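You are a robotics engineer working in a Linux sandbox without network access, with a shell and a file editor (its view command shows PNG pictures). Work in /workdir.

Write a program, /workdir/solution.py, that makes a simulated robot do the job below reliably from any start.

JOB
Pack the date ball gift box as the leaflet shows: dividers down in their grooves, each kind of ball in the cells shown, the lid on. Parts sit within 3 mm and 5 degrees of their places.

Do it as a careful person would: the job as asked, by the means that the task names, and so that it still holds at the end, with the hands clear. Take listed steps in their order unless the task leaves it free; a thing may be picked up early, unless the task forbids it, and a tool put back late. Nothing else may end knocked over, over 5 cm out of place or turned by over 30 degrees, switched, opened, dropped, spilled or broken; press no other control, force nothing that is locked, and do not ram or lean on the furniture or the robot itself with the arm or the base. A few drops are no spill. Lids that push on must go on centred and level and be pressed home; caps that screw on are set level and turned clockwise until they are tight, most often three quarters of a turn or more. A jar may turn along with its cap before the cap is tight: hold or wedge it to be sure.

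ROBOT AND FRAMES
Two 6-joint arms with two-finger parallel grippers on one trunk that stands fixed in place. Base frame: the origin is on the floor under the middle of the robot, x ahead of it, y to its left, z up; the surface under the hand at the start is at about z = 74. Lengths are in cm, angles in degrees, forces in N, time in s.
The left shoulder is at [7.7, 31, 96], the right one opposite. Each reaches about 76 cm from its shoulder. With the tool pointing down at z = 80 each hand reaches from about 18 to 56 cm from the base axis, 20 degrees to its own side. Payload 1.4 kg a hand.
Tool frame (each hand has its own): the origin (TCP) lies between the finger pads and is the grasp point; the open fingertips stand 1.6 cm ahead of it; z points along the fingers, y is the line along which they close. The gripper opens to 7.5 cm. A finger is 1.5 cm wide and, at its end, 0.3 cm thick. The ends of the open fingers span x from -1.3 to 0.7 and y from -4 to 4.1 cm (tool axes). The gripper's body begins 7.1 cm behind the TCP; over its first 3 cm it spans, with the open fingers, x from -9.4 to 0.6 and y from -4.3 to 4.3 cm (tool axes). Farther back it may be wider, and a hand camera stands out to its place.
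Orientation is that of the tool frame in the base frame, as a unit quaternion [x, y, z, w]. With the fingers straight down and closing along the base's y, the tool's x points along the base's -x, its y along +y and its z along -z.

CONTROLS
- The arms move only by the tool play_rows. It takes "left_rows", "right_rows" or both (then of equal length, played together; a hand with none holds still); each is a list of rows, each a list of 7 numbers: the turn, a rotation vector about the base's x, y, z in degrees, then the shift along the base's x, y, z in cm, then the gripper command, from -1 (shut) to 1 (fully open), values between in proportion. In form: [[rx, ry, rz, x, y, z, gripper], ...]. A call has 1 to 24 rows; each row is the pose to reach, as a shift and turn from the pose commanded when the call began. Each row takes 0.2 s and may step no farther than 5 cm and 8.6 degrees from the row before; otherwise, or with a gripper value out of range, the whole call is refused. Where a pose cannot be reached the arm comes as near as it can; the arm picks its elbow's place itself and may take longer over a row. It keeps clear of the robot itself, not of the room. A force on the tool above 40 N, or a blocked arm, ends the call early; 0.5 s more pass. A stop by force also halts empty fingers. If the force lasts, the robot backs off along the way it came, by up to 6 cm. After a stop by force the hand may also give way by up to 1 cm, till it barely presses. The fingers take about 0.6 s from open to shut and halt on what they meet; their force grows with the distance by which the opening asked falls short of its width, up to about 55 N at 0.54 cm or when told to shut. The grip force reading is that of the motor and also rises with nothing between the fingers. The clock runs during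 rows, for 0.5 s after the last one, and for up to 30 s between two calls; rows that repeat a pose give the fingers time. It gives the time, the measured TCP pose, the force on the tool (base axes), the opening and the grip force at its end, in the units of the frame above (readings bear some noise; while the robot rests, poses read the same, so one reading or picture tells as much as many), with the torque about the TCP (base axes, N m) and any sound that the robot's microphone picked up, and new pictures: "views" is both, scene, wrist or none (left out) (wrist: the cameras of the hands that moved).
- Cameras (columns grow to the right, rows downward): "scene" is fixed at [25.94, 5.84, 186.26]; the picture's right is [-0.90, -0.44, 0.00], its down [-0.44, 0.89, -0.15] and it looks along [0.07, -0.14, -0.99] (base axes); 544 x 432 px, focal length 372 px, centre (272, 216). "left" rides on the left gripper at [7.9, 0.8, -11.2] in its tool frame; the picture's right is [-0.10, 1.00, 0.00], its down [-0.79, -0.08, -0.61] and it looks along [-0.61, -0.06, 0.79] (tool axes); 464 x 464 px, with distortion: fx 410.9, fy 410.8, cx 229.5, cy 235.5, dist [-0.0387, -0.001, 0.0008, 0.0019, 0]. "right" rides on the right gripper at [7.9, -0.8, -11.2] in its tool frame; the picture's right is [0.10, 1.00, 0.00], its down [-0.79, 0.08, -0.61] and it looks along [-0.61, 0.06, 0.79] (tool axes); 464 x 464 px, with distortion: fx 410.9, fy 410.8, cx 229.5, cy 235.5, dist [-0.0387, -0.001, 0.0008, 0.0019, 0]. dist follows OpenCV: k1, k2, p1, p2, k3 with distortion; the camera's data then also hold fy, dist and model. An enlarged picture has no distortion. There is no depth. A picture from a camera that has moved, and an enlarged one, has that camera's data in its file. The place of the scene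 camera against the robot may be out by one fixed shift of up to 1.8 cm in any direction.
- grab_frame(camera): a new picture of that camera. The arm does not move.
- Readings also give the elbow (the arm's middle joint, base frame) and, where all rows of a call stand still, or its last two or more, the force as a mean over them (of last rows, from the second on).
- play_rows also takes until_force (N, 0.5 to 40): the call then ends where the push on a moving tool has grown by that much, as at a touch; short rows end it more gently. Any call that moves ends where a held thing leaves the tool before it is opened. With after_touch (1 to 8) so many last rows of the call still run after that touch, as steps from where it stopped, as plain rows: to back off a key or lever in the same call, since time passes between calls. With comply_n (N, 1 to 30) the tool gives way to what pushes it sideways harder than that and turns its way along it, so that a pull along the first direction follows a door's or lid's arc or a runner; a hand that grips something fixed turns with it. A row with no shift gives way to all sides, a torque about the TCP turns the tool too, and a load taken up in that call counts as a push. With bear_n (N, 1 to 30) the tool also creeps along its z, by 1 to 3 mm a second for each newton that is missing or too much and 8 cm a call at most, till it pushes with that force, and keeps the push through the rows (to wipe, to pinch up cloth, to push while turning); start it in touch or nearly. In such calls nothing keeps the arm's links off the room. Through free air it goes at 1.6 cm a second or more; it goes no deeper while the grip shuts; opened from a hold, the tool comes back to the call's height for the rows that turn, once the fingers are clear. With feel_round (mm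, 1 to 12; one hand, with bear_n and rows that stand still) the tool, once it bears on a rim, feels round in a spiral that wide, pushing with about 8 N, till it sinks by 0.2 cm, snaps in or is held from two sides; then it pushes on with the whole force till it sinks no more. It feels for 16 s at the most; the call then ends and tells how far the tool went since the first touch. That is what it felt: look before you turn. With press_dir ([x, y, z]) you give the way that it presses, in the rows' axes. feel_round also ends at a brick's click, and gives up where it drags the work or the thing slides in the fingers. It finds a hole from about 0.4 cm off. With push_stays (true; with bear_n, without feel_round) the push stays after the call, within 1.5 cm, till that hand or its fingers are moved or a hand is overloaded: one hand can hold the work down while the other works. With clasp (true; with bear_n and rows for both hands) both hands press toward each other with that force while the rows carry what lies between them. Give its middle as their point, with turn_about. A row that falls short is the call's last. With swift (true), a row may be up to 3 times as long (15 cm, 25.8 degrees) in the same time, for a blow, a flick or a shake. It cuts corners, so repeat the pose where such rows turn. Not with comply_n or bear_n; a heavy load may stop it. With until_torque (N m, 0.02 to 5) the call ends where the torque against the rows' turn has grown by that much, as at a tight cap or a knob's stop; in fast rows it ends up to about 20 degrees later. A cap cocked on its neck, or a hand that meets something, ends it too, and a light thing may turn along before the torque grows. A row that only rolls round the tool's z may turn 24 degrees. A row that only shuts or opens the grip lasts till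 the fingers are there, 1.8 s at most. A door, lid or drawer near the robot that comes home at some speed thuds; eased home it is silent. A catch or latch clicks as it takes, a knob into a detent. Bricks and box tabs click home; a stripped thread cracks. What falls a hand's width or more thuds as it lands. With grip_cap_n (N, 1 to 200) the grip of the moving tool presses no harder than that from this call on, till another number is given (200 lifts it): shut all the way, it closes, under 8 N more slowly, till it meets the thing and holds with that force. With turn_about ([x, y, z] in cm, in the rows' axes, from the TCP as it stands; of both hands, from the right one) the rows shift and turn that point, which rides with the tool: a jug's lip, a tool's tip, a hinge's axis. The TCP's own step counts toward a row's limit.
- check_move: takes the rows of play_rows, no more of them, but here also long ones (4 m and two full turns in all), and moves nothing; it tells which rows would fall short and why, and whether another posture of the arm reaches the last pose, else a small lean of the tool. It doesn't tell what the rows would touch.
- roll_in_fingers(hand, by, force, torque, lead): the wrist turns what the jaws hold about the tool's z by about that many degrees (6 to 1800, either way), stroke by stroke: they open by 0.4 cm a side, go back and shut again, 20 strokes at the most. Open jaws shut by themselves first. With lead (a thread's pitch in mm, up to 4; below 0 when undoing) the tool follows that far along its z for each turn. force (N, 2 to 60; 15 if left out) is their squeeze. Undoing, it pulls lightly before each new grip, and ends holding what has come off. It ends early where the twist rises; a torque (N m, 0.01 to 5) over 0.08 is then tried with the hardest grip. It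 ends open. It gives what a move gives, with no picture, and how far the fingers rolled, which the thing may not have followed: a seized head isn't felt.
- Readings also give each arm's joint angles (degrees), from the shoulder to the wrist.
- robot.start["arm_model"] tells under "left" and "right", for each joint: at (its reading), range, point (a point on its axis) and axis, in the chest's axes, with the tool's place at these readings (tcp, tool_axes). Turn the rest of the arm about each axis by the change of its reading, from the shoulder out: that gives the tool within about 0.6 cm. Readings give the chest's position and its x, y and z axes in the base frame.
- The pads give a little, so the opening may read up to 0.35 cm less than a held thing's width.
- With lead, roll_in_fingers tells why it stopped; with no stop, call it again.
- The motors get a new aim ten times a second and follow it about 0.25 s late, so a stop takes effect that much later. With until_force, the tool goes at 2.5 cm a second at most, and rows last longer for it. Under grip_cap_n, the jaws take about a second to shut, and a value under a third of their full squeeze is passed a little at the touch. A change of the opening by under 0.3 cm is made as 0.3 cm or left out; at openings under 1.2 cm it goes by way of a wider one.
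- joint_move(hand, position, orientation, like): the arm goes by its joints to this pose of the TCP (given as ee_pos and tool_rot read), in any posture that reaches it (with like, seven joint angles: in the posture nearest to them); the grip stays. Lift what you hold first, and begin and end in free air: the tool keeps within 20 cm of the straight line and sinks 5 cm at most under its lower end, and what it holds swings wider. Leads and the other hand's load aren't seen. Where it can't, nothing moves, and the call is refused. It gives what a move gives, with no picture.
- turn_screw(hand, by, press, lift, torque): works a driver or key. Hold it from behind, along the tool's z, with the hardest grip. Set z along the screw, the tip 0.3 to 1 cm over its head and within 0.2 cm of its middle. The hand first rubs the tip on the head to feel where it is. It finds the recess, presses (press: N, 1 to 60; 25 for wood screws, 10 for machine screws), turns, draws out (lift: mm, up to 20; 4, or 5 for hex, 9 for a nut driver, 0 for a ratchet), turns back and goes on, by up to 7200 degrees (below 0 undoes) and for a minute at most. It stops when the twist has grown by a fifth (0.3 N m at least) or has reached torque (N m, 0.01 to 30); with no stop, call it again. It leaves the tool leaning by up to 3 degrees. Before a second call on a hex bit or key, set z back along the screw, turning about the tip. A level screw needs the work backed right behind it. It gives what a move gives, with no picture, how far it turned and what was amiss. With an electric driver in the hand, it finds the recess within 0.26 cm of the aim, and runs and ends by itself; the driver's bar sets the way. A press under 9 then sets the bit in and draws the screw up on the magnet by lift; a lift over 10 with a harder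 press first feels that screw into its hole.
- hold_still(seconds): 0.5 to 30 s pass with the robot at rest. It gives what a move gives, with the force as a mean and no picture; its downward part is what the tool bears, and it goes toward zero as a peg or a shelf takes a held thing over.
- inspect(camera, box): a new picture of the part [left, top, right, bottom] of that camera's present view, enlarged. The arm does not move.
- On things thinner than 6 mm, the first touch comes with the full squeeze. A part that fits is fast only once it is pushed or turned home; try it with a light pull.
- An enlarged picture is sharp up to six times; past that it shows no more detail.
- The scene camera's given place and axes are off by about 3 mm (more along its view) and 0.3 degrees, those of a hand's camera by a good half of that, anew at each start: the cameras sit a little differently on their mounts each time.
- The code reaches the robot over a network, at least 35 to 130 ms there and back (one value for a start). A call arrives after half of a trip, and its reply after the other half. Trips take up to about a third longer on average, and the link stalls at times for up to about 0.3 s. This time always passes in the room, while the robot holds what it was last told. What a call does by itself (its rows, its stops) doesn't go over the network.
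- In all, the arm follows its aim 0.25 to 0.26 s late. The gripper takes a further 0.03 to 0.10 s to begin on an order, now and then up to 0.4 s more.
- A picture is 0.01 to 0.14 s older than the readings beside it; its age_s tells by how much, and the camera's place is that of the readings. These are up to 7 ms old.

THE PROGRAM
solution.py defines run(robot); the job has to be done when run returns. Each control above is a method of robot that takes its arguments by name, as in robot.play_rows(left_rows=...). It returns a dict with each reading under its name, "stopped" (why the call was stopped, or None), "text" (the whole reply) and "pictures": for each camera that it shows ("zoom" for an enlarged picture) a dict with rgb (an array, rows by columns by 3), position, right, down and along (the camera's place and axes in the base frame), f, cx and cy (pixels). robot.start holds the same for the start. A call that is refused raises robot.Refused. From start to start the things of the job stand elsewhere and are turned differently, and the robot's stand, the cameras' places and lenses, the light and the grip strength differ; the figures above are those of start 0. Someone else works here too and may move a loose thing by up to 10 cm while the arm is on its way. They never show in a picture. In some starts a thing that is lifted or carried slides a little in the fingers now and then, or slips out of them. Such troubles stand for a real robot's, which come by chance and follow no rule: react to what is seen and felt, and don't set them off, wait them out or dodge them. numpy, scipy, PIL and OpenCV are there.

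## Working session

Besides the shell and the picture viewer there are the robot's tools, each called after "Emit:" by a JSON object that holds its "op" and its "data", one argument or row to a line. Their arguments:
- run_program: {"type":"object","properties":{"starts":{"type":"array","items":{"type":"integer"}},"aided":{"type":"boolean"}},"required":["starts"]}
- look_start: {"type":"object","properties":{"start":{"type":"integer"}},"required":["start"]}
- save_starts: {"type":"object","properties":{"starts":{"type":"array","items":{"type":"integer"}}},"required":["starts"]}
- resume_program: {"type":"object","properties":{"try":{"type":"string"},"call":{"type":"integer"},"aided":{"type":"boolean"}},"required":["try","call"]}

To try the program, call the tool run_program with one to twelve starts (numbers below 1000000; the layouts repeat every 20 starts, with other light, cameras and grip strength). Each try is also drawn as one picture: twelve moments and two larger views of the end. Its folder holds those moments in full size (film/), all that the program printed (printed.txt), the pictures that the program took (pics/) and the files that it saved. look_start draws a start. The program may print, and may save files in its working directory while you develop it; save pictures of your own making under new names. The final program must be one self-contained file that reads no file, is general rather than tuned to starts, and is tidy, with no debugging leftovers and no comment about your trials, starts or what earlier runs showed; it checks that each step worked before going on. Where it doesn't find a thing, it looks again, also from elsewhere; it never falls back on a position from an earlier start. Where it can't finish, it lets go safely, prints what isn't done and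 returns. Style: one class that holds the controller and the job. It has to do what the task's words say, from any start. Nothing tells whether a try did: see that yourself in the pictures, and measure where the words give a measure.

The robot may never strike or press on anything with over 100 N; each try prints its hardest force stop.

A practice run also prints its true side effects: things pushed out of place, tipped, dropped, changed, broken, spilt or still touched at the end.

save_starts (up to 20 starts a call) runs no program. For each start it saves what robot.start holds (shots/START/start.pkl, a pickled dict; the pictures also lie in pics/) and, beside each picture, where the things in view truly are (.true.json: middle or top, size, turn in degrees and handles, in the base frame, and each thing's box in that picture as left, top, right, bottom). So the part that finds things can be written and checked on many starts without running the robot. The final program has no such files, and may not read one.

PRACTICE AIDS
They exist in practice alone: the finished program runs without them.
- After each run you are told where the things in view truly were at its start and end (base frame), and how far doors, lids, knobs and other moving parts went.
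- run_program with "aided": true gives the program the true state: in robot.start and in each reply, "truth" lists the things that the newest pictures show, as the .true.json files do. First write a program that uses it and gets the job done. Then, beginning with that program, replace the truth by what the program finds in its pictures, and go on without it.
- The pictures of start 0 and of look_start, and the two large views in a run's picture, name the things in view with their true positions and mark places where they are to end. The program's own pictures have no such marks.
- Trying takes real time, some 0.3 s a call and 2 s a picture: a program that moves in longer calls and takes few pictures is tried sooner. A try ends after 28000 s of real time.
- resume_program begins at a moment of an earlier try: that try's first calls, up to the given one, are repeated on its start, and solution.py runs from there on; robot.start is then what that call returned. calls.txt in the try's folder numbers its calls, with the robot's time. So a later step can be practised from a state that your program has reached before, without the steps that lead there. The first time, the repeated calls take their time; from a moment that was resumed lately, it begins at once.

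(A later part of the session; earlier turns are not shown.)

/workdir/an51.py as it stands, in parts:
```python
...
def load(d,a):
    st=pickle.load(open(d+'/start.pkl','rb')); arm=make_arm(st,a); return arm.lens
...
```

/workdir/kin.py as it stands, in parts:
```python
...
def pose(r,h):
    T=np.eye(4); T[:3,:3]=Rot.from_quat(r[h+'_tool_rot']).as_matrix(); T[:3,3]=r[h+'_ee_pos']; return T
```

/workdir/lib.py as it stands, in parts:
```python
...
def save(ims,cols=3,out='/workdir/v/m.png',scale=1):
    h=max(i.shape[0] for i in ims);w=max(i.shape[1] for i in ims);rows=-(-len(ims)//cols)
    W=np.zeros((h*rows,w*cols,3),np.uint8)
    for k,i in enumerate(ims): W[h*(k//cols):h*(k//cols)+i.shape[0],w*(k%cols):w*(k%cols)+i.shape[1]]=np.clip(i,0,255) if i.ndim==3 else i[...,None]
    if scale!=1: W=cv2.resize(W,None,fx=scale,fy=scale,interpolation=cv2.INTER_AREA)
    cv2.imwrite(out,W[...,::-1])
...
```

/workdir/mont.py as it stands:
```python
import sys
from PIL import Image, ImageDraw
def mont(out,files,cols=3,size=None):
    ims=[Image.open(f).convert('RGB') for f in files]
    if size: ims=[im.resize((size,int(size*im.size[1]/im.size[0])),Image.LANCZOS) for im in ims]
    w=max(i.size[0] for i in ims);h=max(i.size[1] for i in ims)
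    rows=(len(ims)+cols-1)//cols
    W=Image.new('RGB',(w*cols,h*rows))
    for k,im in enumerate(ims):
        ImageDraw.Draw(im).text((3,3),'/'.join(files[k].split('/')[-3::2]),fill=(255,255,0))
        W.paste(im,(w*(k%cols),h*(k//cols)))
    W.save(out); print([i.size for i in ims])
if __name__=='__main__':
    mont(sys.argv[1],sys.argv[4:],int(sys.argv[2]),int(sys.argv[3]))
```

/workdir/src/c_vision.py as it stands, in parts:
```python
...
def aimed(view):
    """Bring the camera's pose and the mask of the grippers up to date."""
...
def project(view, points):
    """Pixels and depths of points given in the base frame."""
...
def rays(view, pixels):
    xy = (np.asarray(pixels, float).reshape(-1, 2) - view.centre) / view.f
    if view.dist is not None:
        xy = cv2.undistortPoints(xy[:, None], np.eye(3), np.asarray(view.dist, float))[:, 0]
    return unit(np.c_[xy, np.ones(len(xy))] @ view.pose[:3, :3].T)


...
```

```bash
cd /workdir && sed -n '906,1010p' runs/039_start41/dev.txt | cut -c1-200
```

```text
== checkpoint 624
== close_lid
  l c626 dq[-102.06  -27.74    3.39   44.27    1.58  -42.01] err[ 0.04 -0.06  0.24  0.16 -0.17 -0.21] xyz[-0.07 -0.14 -0.06] sd -0.16 0.86
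  r c627 dq[ 58.84  67.89 -79.71   1.02  38.25 127.37] err[ 0.22 -0.71  0.45 -0.25  0.3   0.43] xyz[-0.1   0.06  0.32] sd 0.15 0.82
 fit339 c628 0.0s lid:200/0.87 r=0.87[ 0.17  0.13 -0.21 -0.02 -0.22  0.01]
 fit340 c628 0.0s lid:198/0.86 r=0.86[ 0.05 -0.    0.01 -0.   -0.02  0.01]
 fit341 c628 0.0s lid:197/0.86 r=0.86[ 0.3   0.13  0.11 -0.02  1.37  0.01]
 fit342 c628 0.0s lid:198/0.86 r=0.86[-0.08 -0.01 -0.03 -0.    0.04  0.01]
 fit343 c628 0.0s lid:201/0.88 r=0.88[ 0.08  0.15 -0.52 -0.01 -1.84  0.02]
 fit344 c628 0.0s lid:197/0.86 r=0.86[ 0.12 -0.03  0.04 -0.01 -0.05  0.01]
 fit345 c628 0.0s lid:198/0.86 r=0.86[-0.  0. -0. -0.  0.  0.]
  r c629 dq[ -3.73  13.21   7.48 -25.84  -9.79 -53.35] err[ 0.03  0.28 -0.82 -0.24  0.16  0.36] xyz[0.36 0.22 0.16] sd 0.06 0.76
 fit346 c630 0.0s lid:80/0.78 r=0.78[-0.22 -0.16  0.21 -0.06 -0.04 -0.08]
  r c631 dq[-0.16  1.69  4.97 -5.88 -0.41 -0.08] err[ 0.06 -0.02 -0.21  0.33 -0.01 -0.04] xyz[-0.05  0.03  0.11] sd 0.07 0.77
 fit347 c632 0.0s lid:56/0.77 r=0.77[ 0.1   0.34  0.05 -0.02 -0.09  0.08]
  r c634 dq[ 0.   -1.94 -6.73  8.67  0.    0.  ] err[-0.07  0.67  0.69 -0.06 -0.08 -0.01] xyz[-0.33 -0.25 -0.88] sd -0.13 0.9
  r c635 dq[ 14.34 -31.4   49.55 -18.49   3.57  18.66] err[ 0.12  0.17  0.45 -0.1  -0.29  0.04] xyz[-0.3  -0.07 -0.29] sd -0.18 0.87
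  l c636 dq[122.41 -38.07  45.53 -35.7   21.87  85.32] err[-0.25  0.36 -0.16 -0.02 -0.05 -0.11] xyz[ 0.1  -0.04 -0.04] sd -0.27 0.79
 fit348 c637 0.1s box:50/0.61 sho:0/0.00 l=0.51[-0.46  1.02  0.73  0.42 -0.09 -0.56]
 fit349 c637 0.1s box:60/0.34 sho:0/0.00 l=0.31[-0.2   1.59 -0.12  0.24  0.09  0.69]
 fit350 c637 0.1s box:30/0.47 sho:0/0.00 l=0.33[ 0.35 -0.21 -0.26 -0.01  0.07  0.05]
 fit351 c637 0.1s box:39/0.26 sho:0/0.00 l=0.22[ 0.11  0.08  0.08 -0.04  0.05  0.12]
 fit352 c637 0.1s box:34/0.53 sho:0/0.00 l=0.42[ 0.92  0.03  0.24  0.05  0.09 -0.06]
 fit353 c637 0.1s box:40/0.28 sho:0/0.00 l=0.25[0.13 0.08 0.11 0.02 0.02 0.04]
 fit354 c637 0.1s box:46/0.63 sho:0/0.00 l=0.50[ 1.3  -0.31 -1.07 -0.1   0.21  0.13]
 fit355 c637 0.1s box:51/0.32 sho:0/0.00 l=0.28[-0.16  0.27 -0.13  0.1   0.1   0.06]
 fit356 c637 0.1s box:33/0.60 sho:0/0.00 l=0.46[-0.96  0.24  0.25 -0.05 -0.08 -0.01]
 fit357 c637 0.1s box:43/0.30 sho:0/0.00 l=0.27[-1.9  -0.13 -1.77 -0.28 -0.15  0.2 ]
 fit358 c637 0.0s box:6/0.10 sho:0/0.00 l=0.10[-0.96  0.23 -0.74 -0.16  0.23 -0.08]
 fit359 c637 0.1s box:5/0.04 sho:1/1.00 l=0.05[0.08 0.31 0.42 0.17 0.07 0.12]
  r c639 dq[-87.87 -13.63 -15.01  40.5    1.27 -42.67] err[-0.31  0.17  0.02 -0.32  0.07 -0.43] xyz[-0.03 -0.25 -0.09] sd -0.23 0.83
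  l c640 dq[-21.02  51.92 -56.86  27.24 -14.12  15.71] err[ 0.05 -0.27  0.41 -0.12  0.2   0.11] xyz[-0.04  0.11 -0.01] sd -0.18 0.85
 fit360 c641 0.1s box:136/0.93 sho:11/0.79 l=0.77[-0.31 -1.76  0.11 -0.58 -0.01 -0.04]
 fit361 c641 0.1s box:295/0.91 sho:7/0.50 l=0.79[ 0.   -0.11 -0.01 -0.03  0.   -0.01]
 fit362 c641 0.1s box:69/0.53 sho:13/0.68 l=0.49[-0.38 -1.89  0.08 -0.43  0.31 -0.14]
 fit363 c641 0.1s box:188/0.67 sho:7/0.54 l=0.59[ 0.   -0.05 -0.01 -0.04  0.02  0.06]
 fit364 c641 0.1s box:136/0.87 sho:9/0.60 l=0.74[-0.27 -2.02 -1.61  1.02  0.16 -0.06]
 fit365 c641 0.1s box:296/0.91 sho:7/0.50 l=0.80[-0.06  0.14 -0.04  0.05  0.03  0.01]
 fit366 c641 0.1s box:299/0.92 sho:7/0.50 l=0.80[ 0.02  0.01  0.01  0.   -0.01  0.  ]
  l c643 dq[-102.4   -14.22   11.4     9.53   -9.32 -102.06] err[-0.22 -0.12 -0.21 -0.02  0.22 -0.14] xyz[-0.07  0.18  0.14] sd -0.14 0.87
  r c644 dq[ 88.09  13.22  14.59 -40.08  -1.05  42.97] err[ 0.02 -0.01 -0.01  0.23  0.35  0.23] xyz[-0.01 -0.11  0.01] sd -0.22 0.84
  l c645 dq[123.81 -37.65  45.61 -36.65  23.06  86.51] err[-0.23  0.46  0.07 -0.68 -0.26 -0.41] xyz[ 0.08 -0.2  -0.14] sd -0.28 0.78
 fit367 c646 0.1s box:49/0.61 sho:0/0.00 l=0.49[ 0.81 -0.54 -0.02 -0.02 -0.17 -0.08]
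 fit368 c646 0.1s box:50/0.30 sho:0/0.00 l=0.27[ 0.27 -0.48  0.16 -0.26 -0.11  0.03]
 fit369 c646 0.1s box:39/0.43 sho:1/0.17 l=0.37[-0.74  0.25 -1.31  0.24 -0.13  0.15]
 fit370 c646 0.1s box:61/0.33 sho:1/0.14 l=0.30[ 0.01 -0.33 -0.33  0.3  -0.85 -0.6 ]
 fit371 c646 0.1s box:33/0.49 sho:0/0.00 l=0.39[ 0.7  -0.57  0.06  0.11  0.08  0.05]
 fit372 c646 0.1s box:41/0.27 sho:0/0.00 l=0.25[ 0.88 -0.21  0.79  0.15 -0.15 -0.27]
 fit373 c646 0.1s box:49/0.58 sho:0/0.00 l=0.48[ 0.17  0.26  1.12 -0.12 -0.1  -0.12]
 fit374 c646 0.1s box:51/0.29 sho:0/0.00 l=0.27[-0.27  0.99 -0.11  0.43  0.11  0.06]
 fit375 c646 0.1s box:28/0.47 sho:0/0.00 l=0.27[ 1.9  -0.37 -0.6   0.3  -0.05  0.05]
 fit376 c646 0.1s box:35/0.25 sho:1/0.04 l=0.21[ 0.23  0.67 -0.03  0.57 -0.43 -0.3 ]
 fit377 c646 0.1s box:33/0.48 sho:0/0.00 l=0.39[ 0.87 -0.58 -1.51  0.12 -0.15  0.03]
 fit378 c646 0.1s box:45/0.28 sho:0/0.00 l=0.26[ 1.03 -0.27  0.83  0.2  -0.22 -0.33]
  r c648 dq[-87.81 -13.39 -14.63  40.25   0.64 -42.76] err[ 0.04  0.07 -0.29  0.28 -0.36  0.17] xyz[0.08 0.1  0.08] sd -0.23 0.82
  l c649 dq[-22.02  51.83 -57.12  29.11 -15.25  14.89] err[ 0.18 -0.23 -0.01 -0.04 -0.02  0.11] xyz[-0.1  -0.09  0.14] sd -0.2 0.82
 fit379 c650 0.1s box:128/0.92 sho:9/0.64 l=0.76[ 0.15 -0.04  0.05 -0.04 -0.06 -0.02]
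 fit380 c650 0.1s box:289/0.94 sho:8/0.57 l=0.80[-0.   -0.01 -0.01  0.    0.   -0.01]
 fit381 c650 0.1s box:68/0.58 sho:9/0.53 l=0.48[ 0.05 -0.31  0.01  0.09 -0.28 -0.17]
 fit382 c650 0.1s box:186/0.69 sho:8/0.50 l=0.61[ 0.03  0.14 -0.03  0.01  0.01  0.09]
 fit383 c650 0.1s box:68/0.58 sho:0/0.00 l=0.51[ 0.7   0.08  0.3  -0.18  0.01  0.05]
 fit384 c650 0.1s box:180/0.66 sho:0/0.00 l=0.58[-0.35 -0.1  -0.14 -0.    0.11 -0.06]
 fit385 c650 0.0s box:289/0.94 sho:8/0.57 l=0.81[-0.01 -0.   -0.01  0.    0.   -0.  ]
  l c652 dq[-101.52  -14.4    11.83    8.24   -7.86 -101.12] err[-0.15 -0.21  0.67 -0.42 -0.19 -0.05] xyz[-0.09 -0.05 -0.19] sd -0.13 0.87
  r c653 dq[ 87.77  13.27  14.97 -40.76  -0.65  42.47] err[-0.08 -0.2   0.39 -0.27  0.15  0.03] xyz[ 0.   -0.12 -0.04] sd -0.17 0.86
  l c654 dq[123.66 -37.53  44.78 -36.29  23.54  86.42] err[ 0.66  0.82 -0.35  0.04  0.76  0.68] xyz[-0.05 -0.2  -0.06] sd -0.34 0.73
 fit386 c655 0.0s box:47/0.57 sho:0/0.00 l=0.48[ 0.4  -0.33 -0.22  0.15 -0.03 -0.36]
 fit387 c655 0.1s box:53/0.32 sho:0/0.00 l=0.29[ 0.04 -0.41  0.07 -0.12 -0.01 -0.13]
 fit388 c655 0.1s box:44/0.50 sho:1/0.14 l=0.41[-0.97  0.06 -1.58  0.36 -0.41 -0.32]
 fit389 c655 0.1s box:55/0.31 sho:1/0.14 l=0.28[ 0.23 -0.33  0.01  0.21 -0.61 -0.47]
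 fit390 c655 0.0s box:34/0.50 sho:0/0.00 l=0.41[ 0.86 -0.4   0.32  0.05  0.16  0.05]
 fit391 c655 0.1s box:35/0.23 sho:1/0.17 l=0.22[ 0.25  0.03  0.21  0.06 -0.01 -0.03]
 fit392 c655 0.0s box:50/0.59 sho:0/0.00 l=0.50[ 0.01  0.85  1.1   0.2  -0.07 -0.34]
 fit393 c655 0.1s box:52/0.30 sho:0/0.00 l=0.28[-0.22 -0.77 -0.1  -0.24  0.13 -0.2 ]
 fit394 c655 0.0s box:28/0.47 sho:1/0.04 l=0.29[ 1.17 -0.39 -1.15  0.21 -0.11 -0.09]
 fit395 c655 0.1s box:34/0.26 sho:1/0.04 l=0.20[-0.01 -0.03 -0.03  0.1  -0.   -0.14]
 fit396 c655 0.0s box:31/0.41 sho:0/0.00 l=0.30[ 1.29 -0.5  -1.    0.33 -0.11 -0.1 ]
 fit397 c655 0.1s box:34/0.20 sho:0/0.00 l=0.18[ 0.06  0.24  0.06  0.25  0.06 -0.14]
  r c657 dq[-87.71 -13.23 -14.98  40.72   0.84 -42.56] err[-0.18 -0.02  0.11 -0.14 -0.44 -0.24] xyz[ 0.03  0.   -0.06] sd -0.16 0.87
  l c658 dq[-22.98  51.39 -56.66  28.45 -16.37  13.9 ] err[ 0.19 -0.59  0.22  0.2  -0.03 -0.31] xyz[-0.21  0.11  0.28] sd -0.16 0.84
 fit398 c659 0.1s box:128/0.92 sho:9/0.64 l=0.73[ 0.05 -0.05  0.   -0.12 -0.11 -0.  ]
 fit399 c659 0.1s box:289/0.94 sho:7/0.50 l=0.81[ 0.02  0.04 -0.    0.01 -0.01  0.  ]
 fit400 c659 0.1s box:65/0.55 sho:9/0.53 l=0.47[-0.04 -0.29  0.04  0.01  0.21 -0.14]
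 fit401 c659 0.1s box:184/0.67 sho:7/0.41 l=0.59[ 0.07  0.2   0.01  0.03 -0.01  0.1 ]
 fit402 c659 0.1s box:67/0.59 sho:0/0.00 l=0.51[ 0.58  0.02  0.22  0.27 -0.04  0.09]
 fit403 c659 0.1s box:176/0.65 sho:0/0.00 l=0.57[-0.32 -0.02 -0.14  0.04  0.1  -0.09]
 fit404 c659 0.1s box:287/0.93 sho:6/0.43 l=0.80[ 0.    0.01  0.    0.   -0.    0.  ]
  l c661 dq[-101.59  -14.06   11.68    8.02   -7.73 -100.81] err[-0.01 -0.22 -0.05 -0.03 -0.44  0.37] xyz[ 0.09 -0.11  0.09] sd -0.09 0.89
  r c662 dq[ 87.98  13.34  14.57 -40.33  -0.56  42.78] err[ 0.07  0.09 -0.11  0.34  0.23  0.13] xyz[-0.06 -0.07 -0.01] sd -0.18 0.85
  l c663 dq[123.61 -37.34  45.29 -36.57  23.77  86.11] err[ 0.18  0.49  0.2  -0.19  0.19  0.48] xyz[-0.04 -0.03 -0.25] sd -0.23 0.79
 fit405 c664 0.1s box:52/0.61 sho:0/0.00 l=0.50[ 0.3   0.02 -0.21  0.34  0.03 -0.41]
 fit406 c664 0.1s box:58/0.34 sho:0/0.00 l=0.31[-0.2  -0.1  -0.12  0.02  0.09 -0.1 ]
 fit407 c664 0.1s box:43/0.51 sho:1/0.17 l=0.42[-0.97 -0.61 -1.52  0.05 -0.34 -0.39]
 fit408 c664 0.1s box:59/0.33 sho:1/0.14 l=0.30[ 0.07 -0.38 -0.13  0.07 -0.59 -0.34]
 fit409 c664 0.0s box:34/0.49 sho:0/0.00 l=0.40[-0.56  0.2   0.78 -0.02  0.12  0.04]
 fit410 c664 0.1s box:36/0.24 sho:0/0.00 l=0.22[ 1.06 -0.05  1.11  0.06  0.3  -0.07]
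 fit411 c664 0.1s box:53/0.73 sho:0/0.00 l=0.60[ 0.07 -0.18  1.35  0.6  -0.13 -0.55]
 fit412 c664 0.1s box:58/0.36 sho:0/0.00 l=0.32[-0.29  0.53 -0.19  0.23  0.13  0.03]
 fit413 c664 0.1s box:29/0.50 sho:2/0.08 l=0.31[ 1.45 -0.21 -0.88  0.26 -0.17 -0.06]
 fit414 c664 0.1s box:35/0.25 sho:2/0.08 l=0.20[ 0.32  0.08  0.16  0.22 -0.14 -0.2 ]
 fit415 c664 0.1s box:30/0.53 sho:0/0.00 l=0.40[-1.27 -0.59  0.1  -0.28  0.08  0.13]
 fit416 c664 0.1s box:36/0.23 sho:0/0.00 l=0.22[-0.07 -0.01 -0.03  0.06 -0.04 -0.09]
  r c665 dq[-0.08 -0.11  0.05 -0.29 -0.22 -0.14] err[-0.03 -0.06  0.26 -0.32 -0.18  0.03] xyz[-0.04  0.02 -0.07] sd -0.16 0.86
 fit417 c666 0.1s box:51/0.60 sho:0/0.00 l=0.50[ 0.42 -0.36 -0.17  0.22 -0.04 -0.49]
 fit418 c666 0.1s box:56/0.32 sho:0/0.00 l=0.31[-0.04 -0.12 -0.06  0.08 -0.04 -0.18]
```

```bash
cd /workdir && sed -n '/== checkpoint 461/,$p' runs/039_start50/dev.txt | grep -v "^  [lr] c" | cut -c1-170 | sed -n '14,40p'; python3 mont.py v/m.png 2 600 runs/039_start41/fit348.jpg runs/039_start41/fit349.jpg runs/039_start41/fit366.jpg runs/039_start41/fit411.jpg
```

```text
 fit276 c472 0.0s box:137/0.96 sho:7/0.58 r=0.89[-0.    0.01  0.    0.   -0.    0.01]
 fit277 c474 0.1s box:219/0.98 sho:26/0.79 l=0.88[-1.21  0.43  0.32 -0.2  -0.23  0.27] r=1.00[-0.06  0.12 -0.08  0.05  0.06  0.05]
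align 3.76 [-0.35 -0.32  0.  ]
align 1.09 [ 0.07 -0.01  0.  ]
 fit278 c477 0.1s box:190/0.86 sho:17/0.63 l=0.69[-0.11  0.3  -0.02 -0.04  0.01  0.01] r=0.96[-0.04  0.02 -0.    0.01  0.    0.02]
align 1.13 [ 0.05 -0.17  0.  ]
align 1.17 [ 0.08 -0.01  0.  ]
 fit279 c481 0.1s box:189/0.87 sho:18/0.67 l=0.71[ 0.09  0.   -0.14 -0.08 -0.05 -0.03] r=0.96[-0.01  0.    0.    0.02  0.01  0.  ]
align 1.09 [ 0.03 -0.14 -0.  ]
align 0.97 [ 0.03 -0.01  0.  ]
 fit280 c485 0.1s box:190/0.87 sho:20/0.74 l=0.71[-0.02  0.    0.08  0.04  0.05 -0.04] r=0.96[ 0.01  0.01  0.01 -0.01 -0.02  0.  ]
align 0.97 [-0.04  0.    0.  ]
 fit281 c490 0.2s box:259/0.96 sho:13/0.54 l=0.83[ 0.07  0.   -0.02 -0.05 -0.1  -0.02] r=0.98[-0.02 -0.05 -0.01 -0.01  0.03 -0.  ]
rests 0.8957429654316587 [-0.1   0.27  0.1 ] true [0.04 0.28 0.  ]
gather 7 [-0.1   0.27  0.1 ]
 fit282 c496 0.0s box:40/0.36 sho:6/0.75 l=0.51[ 1.51  1.04  1.53  1.03 -1.57 -0.29]
 fit283 c496 0.1s box:128/0.45 sho:6/0.75 l=0.49[ 0.08  0.15  0.04  0.07 -0.05  0.03]
 fit284 c496 0.0s box:43/0.44 sho:0/0.00 l=0.35[ 0.6  -1.17 -1.48 -0.18 -0.36  0.03]
 fit285 c496 0.1s box:68/0.26 sho:0/0.00 l=0.24[ 0.57 -1.65  0.07 -0.82 -0.1  -0.04]
 fit286 c496 0.0s box:43/0.42 sho:0/0.00 l=0.32[ 1.41 -0.56 -0.79 -0.58 -0.05  0.31]
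 fit287 c496 0.1s box:62/0.23 sho:0/0.00 l=0.20[ 0.93 -0.38  0.37  0.46 -1.29 -0.62]
 fit288 c496 0.1s box:37/0.33 sho:5/0.62 l=0.47[ 1.44  1.1   2.91  0.67 -1.58 -0.29]
 fit289 c496 0.1s box:128/0.45 sho:6/0.75 l=0.49[ 0.13  0.1   0.15  0.04 -0.09  0.03]
 fit290 c496 0.0s box:42/0.42 sho:0/0.00 l=0.34[ 2.1  -1.43 -1.64 -0.26 -0.41  0.44]
 fit291 c496 0.1s box:71/0.27 sho:0/0.00 l=0.24[ 0.3  -2.   -0.01 -0.63  0.01 -0.56]
 fit292 c496 0.0s box:36/0.34 sho:3/0.60 l=0.32[-0.8   1.33  2.74  0.86 -0.58  0.22]
 fit293 c496 0.1s box:117/0.42 sho:7/0.88 l=0.47[ 2.3   0.03  3.47  0.64 -2.08 -0.49]
[(600, 600), (600, 600), (600, 600), (600, 600)]
```

View /workdir/v/m.png

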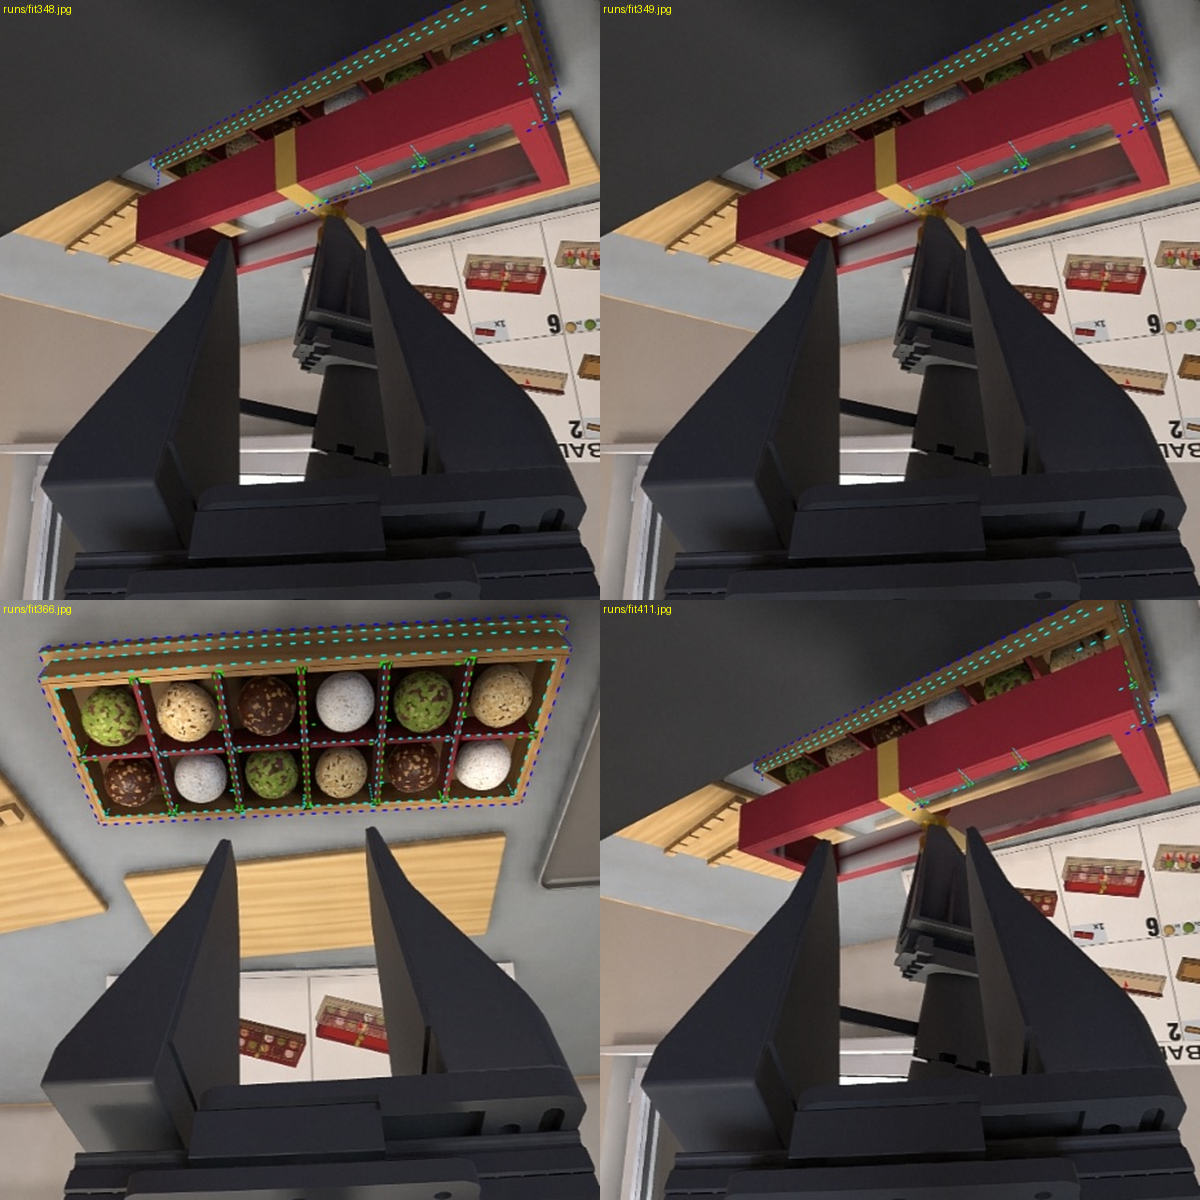

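```bash
cd /workdir && sed -n '/== checkpoint 628/,$p' runs/039_start47/dev.txt | grep -v "^  [lr] c" | cut -c1-150 | sed -n '/^gather/,$p' | head -14; python3 mont.py v/m.png 2 600 runs/039_start50/fit283.jpg runs/039_start50/fit293.jpg runs/039_start47/fit343.jpg runs/039_start47/fit344.jpg
```

```text
gather 8 [-0.38  0.04  0.06]
 fit336 c665 0.0s box:46/1.00 sho:2/1.00 r=0.94[ 0.   -0.    0.   -0.09 -0.08  0.01]
 fit337 c665 0.1s box:109/0.79 sho:1/0.50 r=0.78[ 0.01 -0.03  0.01 -0.01 -0.01 -0.01]
 fit338 c665 0.0s box:39/0.78 sho:2/0.50 r=0.70[ 0.09  0.1  -0.05  0.09  0.18  0.02]
 fit339 c665 0.1s box:95/0.72 sho:1/0.25 r=0.65[ 0.06  0.15  0.07  0.06 -0.03  0.01]
 fit340 c665 0.0s box:36/0.77 sho:0/0.00 r=0.69[ 0.23  0.22 -1.52 -0.19  0.2   0.02]
 fit341 c665 0.1s box:94/0.60 sho:0/0.00 r=0.57[-0.03  0.   -0.05 -0.    0.03 -0.  ]
 fit342 c665 0.0s box:110/0.80 sho:1/0.50 r=0.79[-0.02 -0.01 -0.   -0.    0.01 -0.  ]
 fit343 c667 0.2s box:193/0.77 sho:2/1.00 l=0.57[-0.32  0.58  0.78  0.25  0.08  0.12] r=0.84[ 0.    0.03 -0.   -0.05 -0.   -0.02]
align 4.04 [-0.98 -0.46  0.  ]
align 1.27 [-0.04 -0.15  0.  ]
align 1.13 [-0.08  0.14  0.  ]
align 1.41 [0.17 0.13 0.  ]
align 1.28 [-0.02  0.06 -0.  ]
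[(600, 600), (600, 600), (600, 300), (600, 300)]
```

View /workdir/v/m.png

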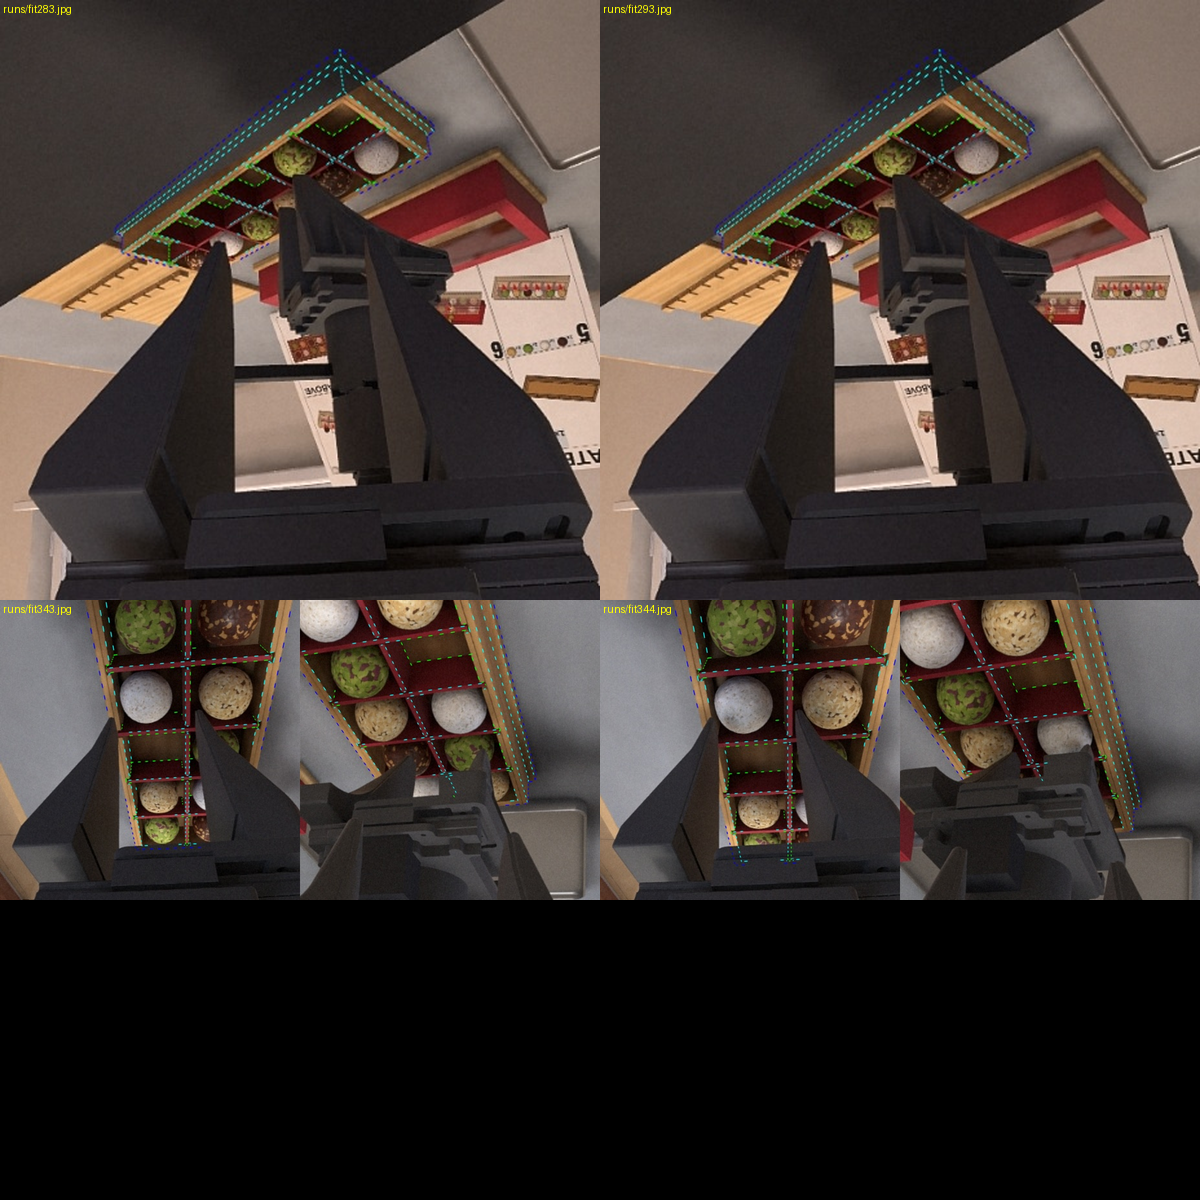

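```bash
cd /workdir && cat lib.py | head -40; cat > an46.py <<'EOF'
import pickle,sys
from lib import *
rows=[]
for f,pts in (('runs/039_start41/fit366.pkl',None),):
    pass
def edge(f):
    views,parts,*_=pickle.load(open(f,'rb')); v=views[0]; aimed(v)
    g=v.rgb.astype(float).mean(2); 
    return v,g
for f,px in (('runs/039_start41/fit349.pkl',[(0,237),(130,163)]),('runs/039_start41/fit412.pkl',[(0,238),(130,163)]),('runs/039_start50/fit283.pkl',[(0,307),(462,0),(120,228)])):
    v,g=edge(f); px=np.array(px)*464/600
    r=rays(v,px); c=v.pose[:3,3]
    print(f,c.round(1),[ (round(float(c[0]+d[0]*(84.3-c[2])/d[2]),2), round(float(d[2]/d[0]),3)) for d in r])
EOF
python3 an46.py; for s in 40 42 43 47 52 53 41 50; do echo "-- $s"; grep -E "^(rests|take |took)" runs/039_start$s/dev.txt | awk '/^take/{t=$0} /^took/{k=$0; first=1} /^rests/{ if(first){print t; print "   " k; print "   " $0}; first=0}' | python3 -c "
import sys,re
L=sys.stdin.read().split('\n')
for i in range(0,len(L)-2,3):
    m=re.findall(r'\[([^\]]*)\]',L[i+2]); v=[float(x) for x in m[-1].split()]
    if (v[0]**2+v[1]**2)**.5>0.45: print(L[i][:90],'|',L[i+1].strip()[10:80],'|',m)
"; done
```

```text
import sys,time,pickle,json,glob,copy
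for f in sorted(glob.glob('/workdir/src/[a-d]*.py')): exec(open(f).read())
np.set_printoptions(precision=2,suppress=True,linewidth=170)
def draw(view, parts, k=1):
    im = cv2.resize(view.rgb.astype(np.uint8), None, fx=k, fy=k, interpolation=cv2.INTER_CUBIC)
    e = edges(aimed(view), parts)
    for p, h, t in zip(e.pixel, e.half, e.tone):
        a, b = ((p - 0.5 * h + .5) * k - .5) * 16, ((p + 0.5 * h + .5) * k - .5) * 16
        cv2.line(im, tuple(a.astype(int)), tuple(b.astype(int)), [(0, 255, 0), (0, 0, 255), (0, 255, 255)][t], 1, cv2.LINE_AA, 4)
    return im
def loadfit(run,n):
    views,parts,reaches,a,k=pickle.load(open(glob.glob(f'/workdir/runs/{run:03d}_*/fit{n:03d}.pkl')[0],'rb'))
    for v in views: v.rgb=v.rgb.astype(np.float32)
    return views,parts,reaches
def save(ims,cols=3,out='/workdir/v/m.png',scale=1):
    h=max(i.shape[0] for i in ims);w=max(i.shape[1] for i in ims);rows=-(-len(ims)//cols)
    W=np.zeros((h*rows,w*cols,3),np.uint8)
    for k,i in enumerate(ims): W[h*(k//cols):h*(k//cols)+i.shape[0],w*(k%cols):w*(k%cols)+i.shape[1]]=np.clip(i,0,255) if i.ndim==3 else i[...,None]
    if scale!=1: W=cv2.resize(W,None,fx=scale,fy=scale,interpolation=cv2.INTER_AREA)
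    cv2.imwrite(out,W[...,::-1])
def truth(st):
    things=[]
    for f in sorted(glob.glob(f'/workdir/shots/{st}/pics/*.true.json')):
        for t in json.load(open(f))['things']:
            if not any(t['name']==u['name'] and t['centre']==u['centre'] for u in things): things.append(t)
    return things
def true_frame(st,name,z=74):
    b=[t for t in truth(st) if t['name']==name]
    return frame((*b[0]['centre'][:2],z),wrap(b[0]['yaw']+90,180)) if b else None
def packer(st):
    for f in sorted(glob.glob('/workdir/src/[e-z]*.py'))[:0]: pass
    exec(''.join(open(f).read() for f in sorted(glob.glob('/workdir/src/[e-z]*.py'))),globals())
    P=Packer(Bag(start=pickle.load(open(f'/workdir/shots/{st}/start.pkl','rb'))))
    P.box.local=true_frame(st,'wooden gift box')
    return P
def picmap(d):
    """call number -> picture file"""
    import os
    L=pickle.load(open(d+'/log.pkl','rb')); fs=sorted((f for f in os.listdir(d+'/pics') if f.endswith('.png') and not f.startswith('000')),key=lambda f:int(f.split('_')[0]))
    calls=[n+1 for n,l in enumerate(L) if l[0] in('grab_frame','inspect')]
runs/039_start41/fit349.pkl [  4.6  16.1 100.6] [(18.73, -1.159), (19.0, -1.138)]
runs/039_start41/fit412.pkl [  4.5  15.8 100.4] [(19.14, -1.095), (19.27, -1.086)]
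runs/039_start50/fit283.pkl [  2.   13.4 101.4] [(20.97, -0.901), (18.13, -1.059), (19.91, -0.954)]
-- 40
take right pistachio [42.12 16.17 75.85] 35 turn 0 cost 0 | width 3.22 force 5.8 in hand [-0.01  0.    0.89] | ['0.6  0.52 0.18', '0.76 0.53 0.1 ']
take right plain date [35.79  9.89 76.5 ] 28 turn 0 cost 0 | width 3.25 force 1.7 in hand [0.13 0.   0.92] | ['-0.62 -0.14  0.07', '-0.63 -0.15  0.1 ']
-- 42
take left sesame [30.57 30.42 75.85] 0 turn 0 cost 0 | width 3.23 force 5.8 in hand [-0.21  0.    0.85] | ['-0.58  0.62  0.13', '-0.64  0.66  0.1 ']
take left coconut [48.84 36.21 75.85] 14 turn 15 cost 2 | width 3.25 force 1.9 in hand [-0.07  0.    0.87] | ['-0.31  0.28  0.07', '-0.34  0.37  0.  ']
take left pistachio [37.62 38.42 75.85] 21 turn 61 cost 9 | width 3.25 force 2.7 in hand [-0.24  0.    0.93] | ['-0.56 -0.61  0.19', '-0.67 -0.67  0.1 ']
-- 43
take left pistachio [41.01 16.73 75.85] 35 turn 0 cost 0 | width 3.24 force 5.3 in hand [-0.07  0.    0.94] | ['0.58 0.18 0.16']
-- 47
take left pistachio [28.03 30.95 75.85] 0 turn 0 cost 0 | width 3.25 force 5.3 in hand [-0.19  0.    0.8 ] | ['-0.65  0.44  0.18', '-0.69  0.53  0.1 ']
take left coconut [48.74 46.48 75.85] 21 turn 30 cost 4 | width 3.24 force 3.5 in hand [-0.14  0.    0.91] | ['-0.38  0.04  0.06', '-0.44  0.1   0.  ']
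-- 52
take left sesame [24.18 29.47 75.85] 28 turn -92 cost 14 | width 3.22 force 6.4 in hand [-0.22  0.    0.98] | ['-0.14  0.49  0.06', '-0.09  0.56  0.  ']
-- 53
-- 41
take left pistachio [24.04 30.95 75.85] -7 turn 0 cost 0 | width 3.28 force 2.3 in hand [-0.15  0.    0.69] | ['-0.46  0.33  0.11', '-0.35  0.31  0.  ']
-- 50
```

```bash
cd /workdir && cat > an46.py <<'EOF'
import pickle,sys
from lib import *
ims=[]
A=[];b=[]
for f in ('runs/039_start41/fit349.pkl','runs/039_start41/fit412.pkl','runs/039_start50/fit282.pkl'):
    views,parts,*_=pickle.load(open(f,'rb')); v=views[0]; v.rgb=v.rgb.astype(np.float32); aimed(v)
    im=v.rgb.astype(np.uint8).copy()
    for (x,z),c in (((17.3,84.3),(0,255,0)),((19,84.3),(255,255,0)),((21,84.3),(0,255,255))):
        p=project(v,np.array([(x,y,z) for y in np.arange(-40,20,1.)]))[0]
        for q in p: cv2.circle(im,tuple(np.clip(q,-99,999).astype(int)),1,c,-1)
    ims.append(im)
ims.append(cv2.imread('runs/039_start41/pics/000_scene.png')[...,::-1][:,40:504])
save(ims,2)
EOF
python3 an46.py
```

```text
(no output)
```

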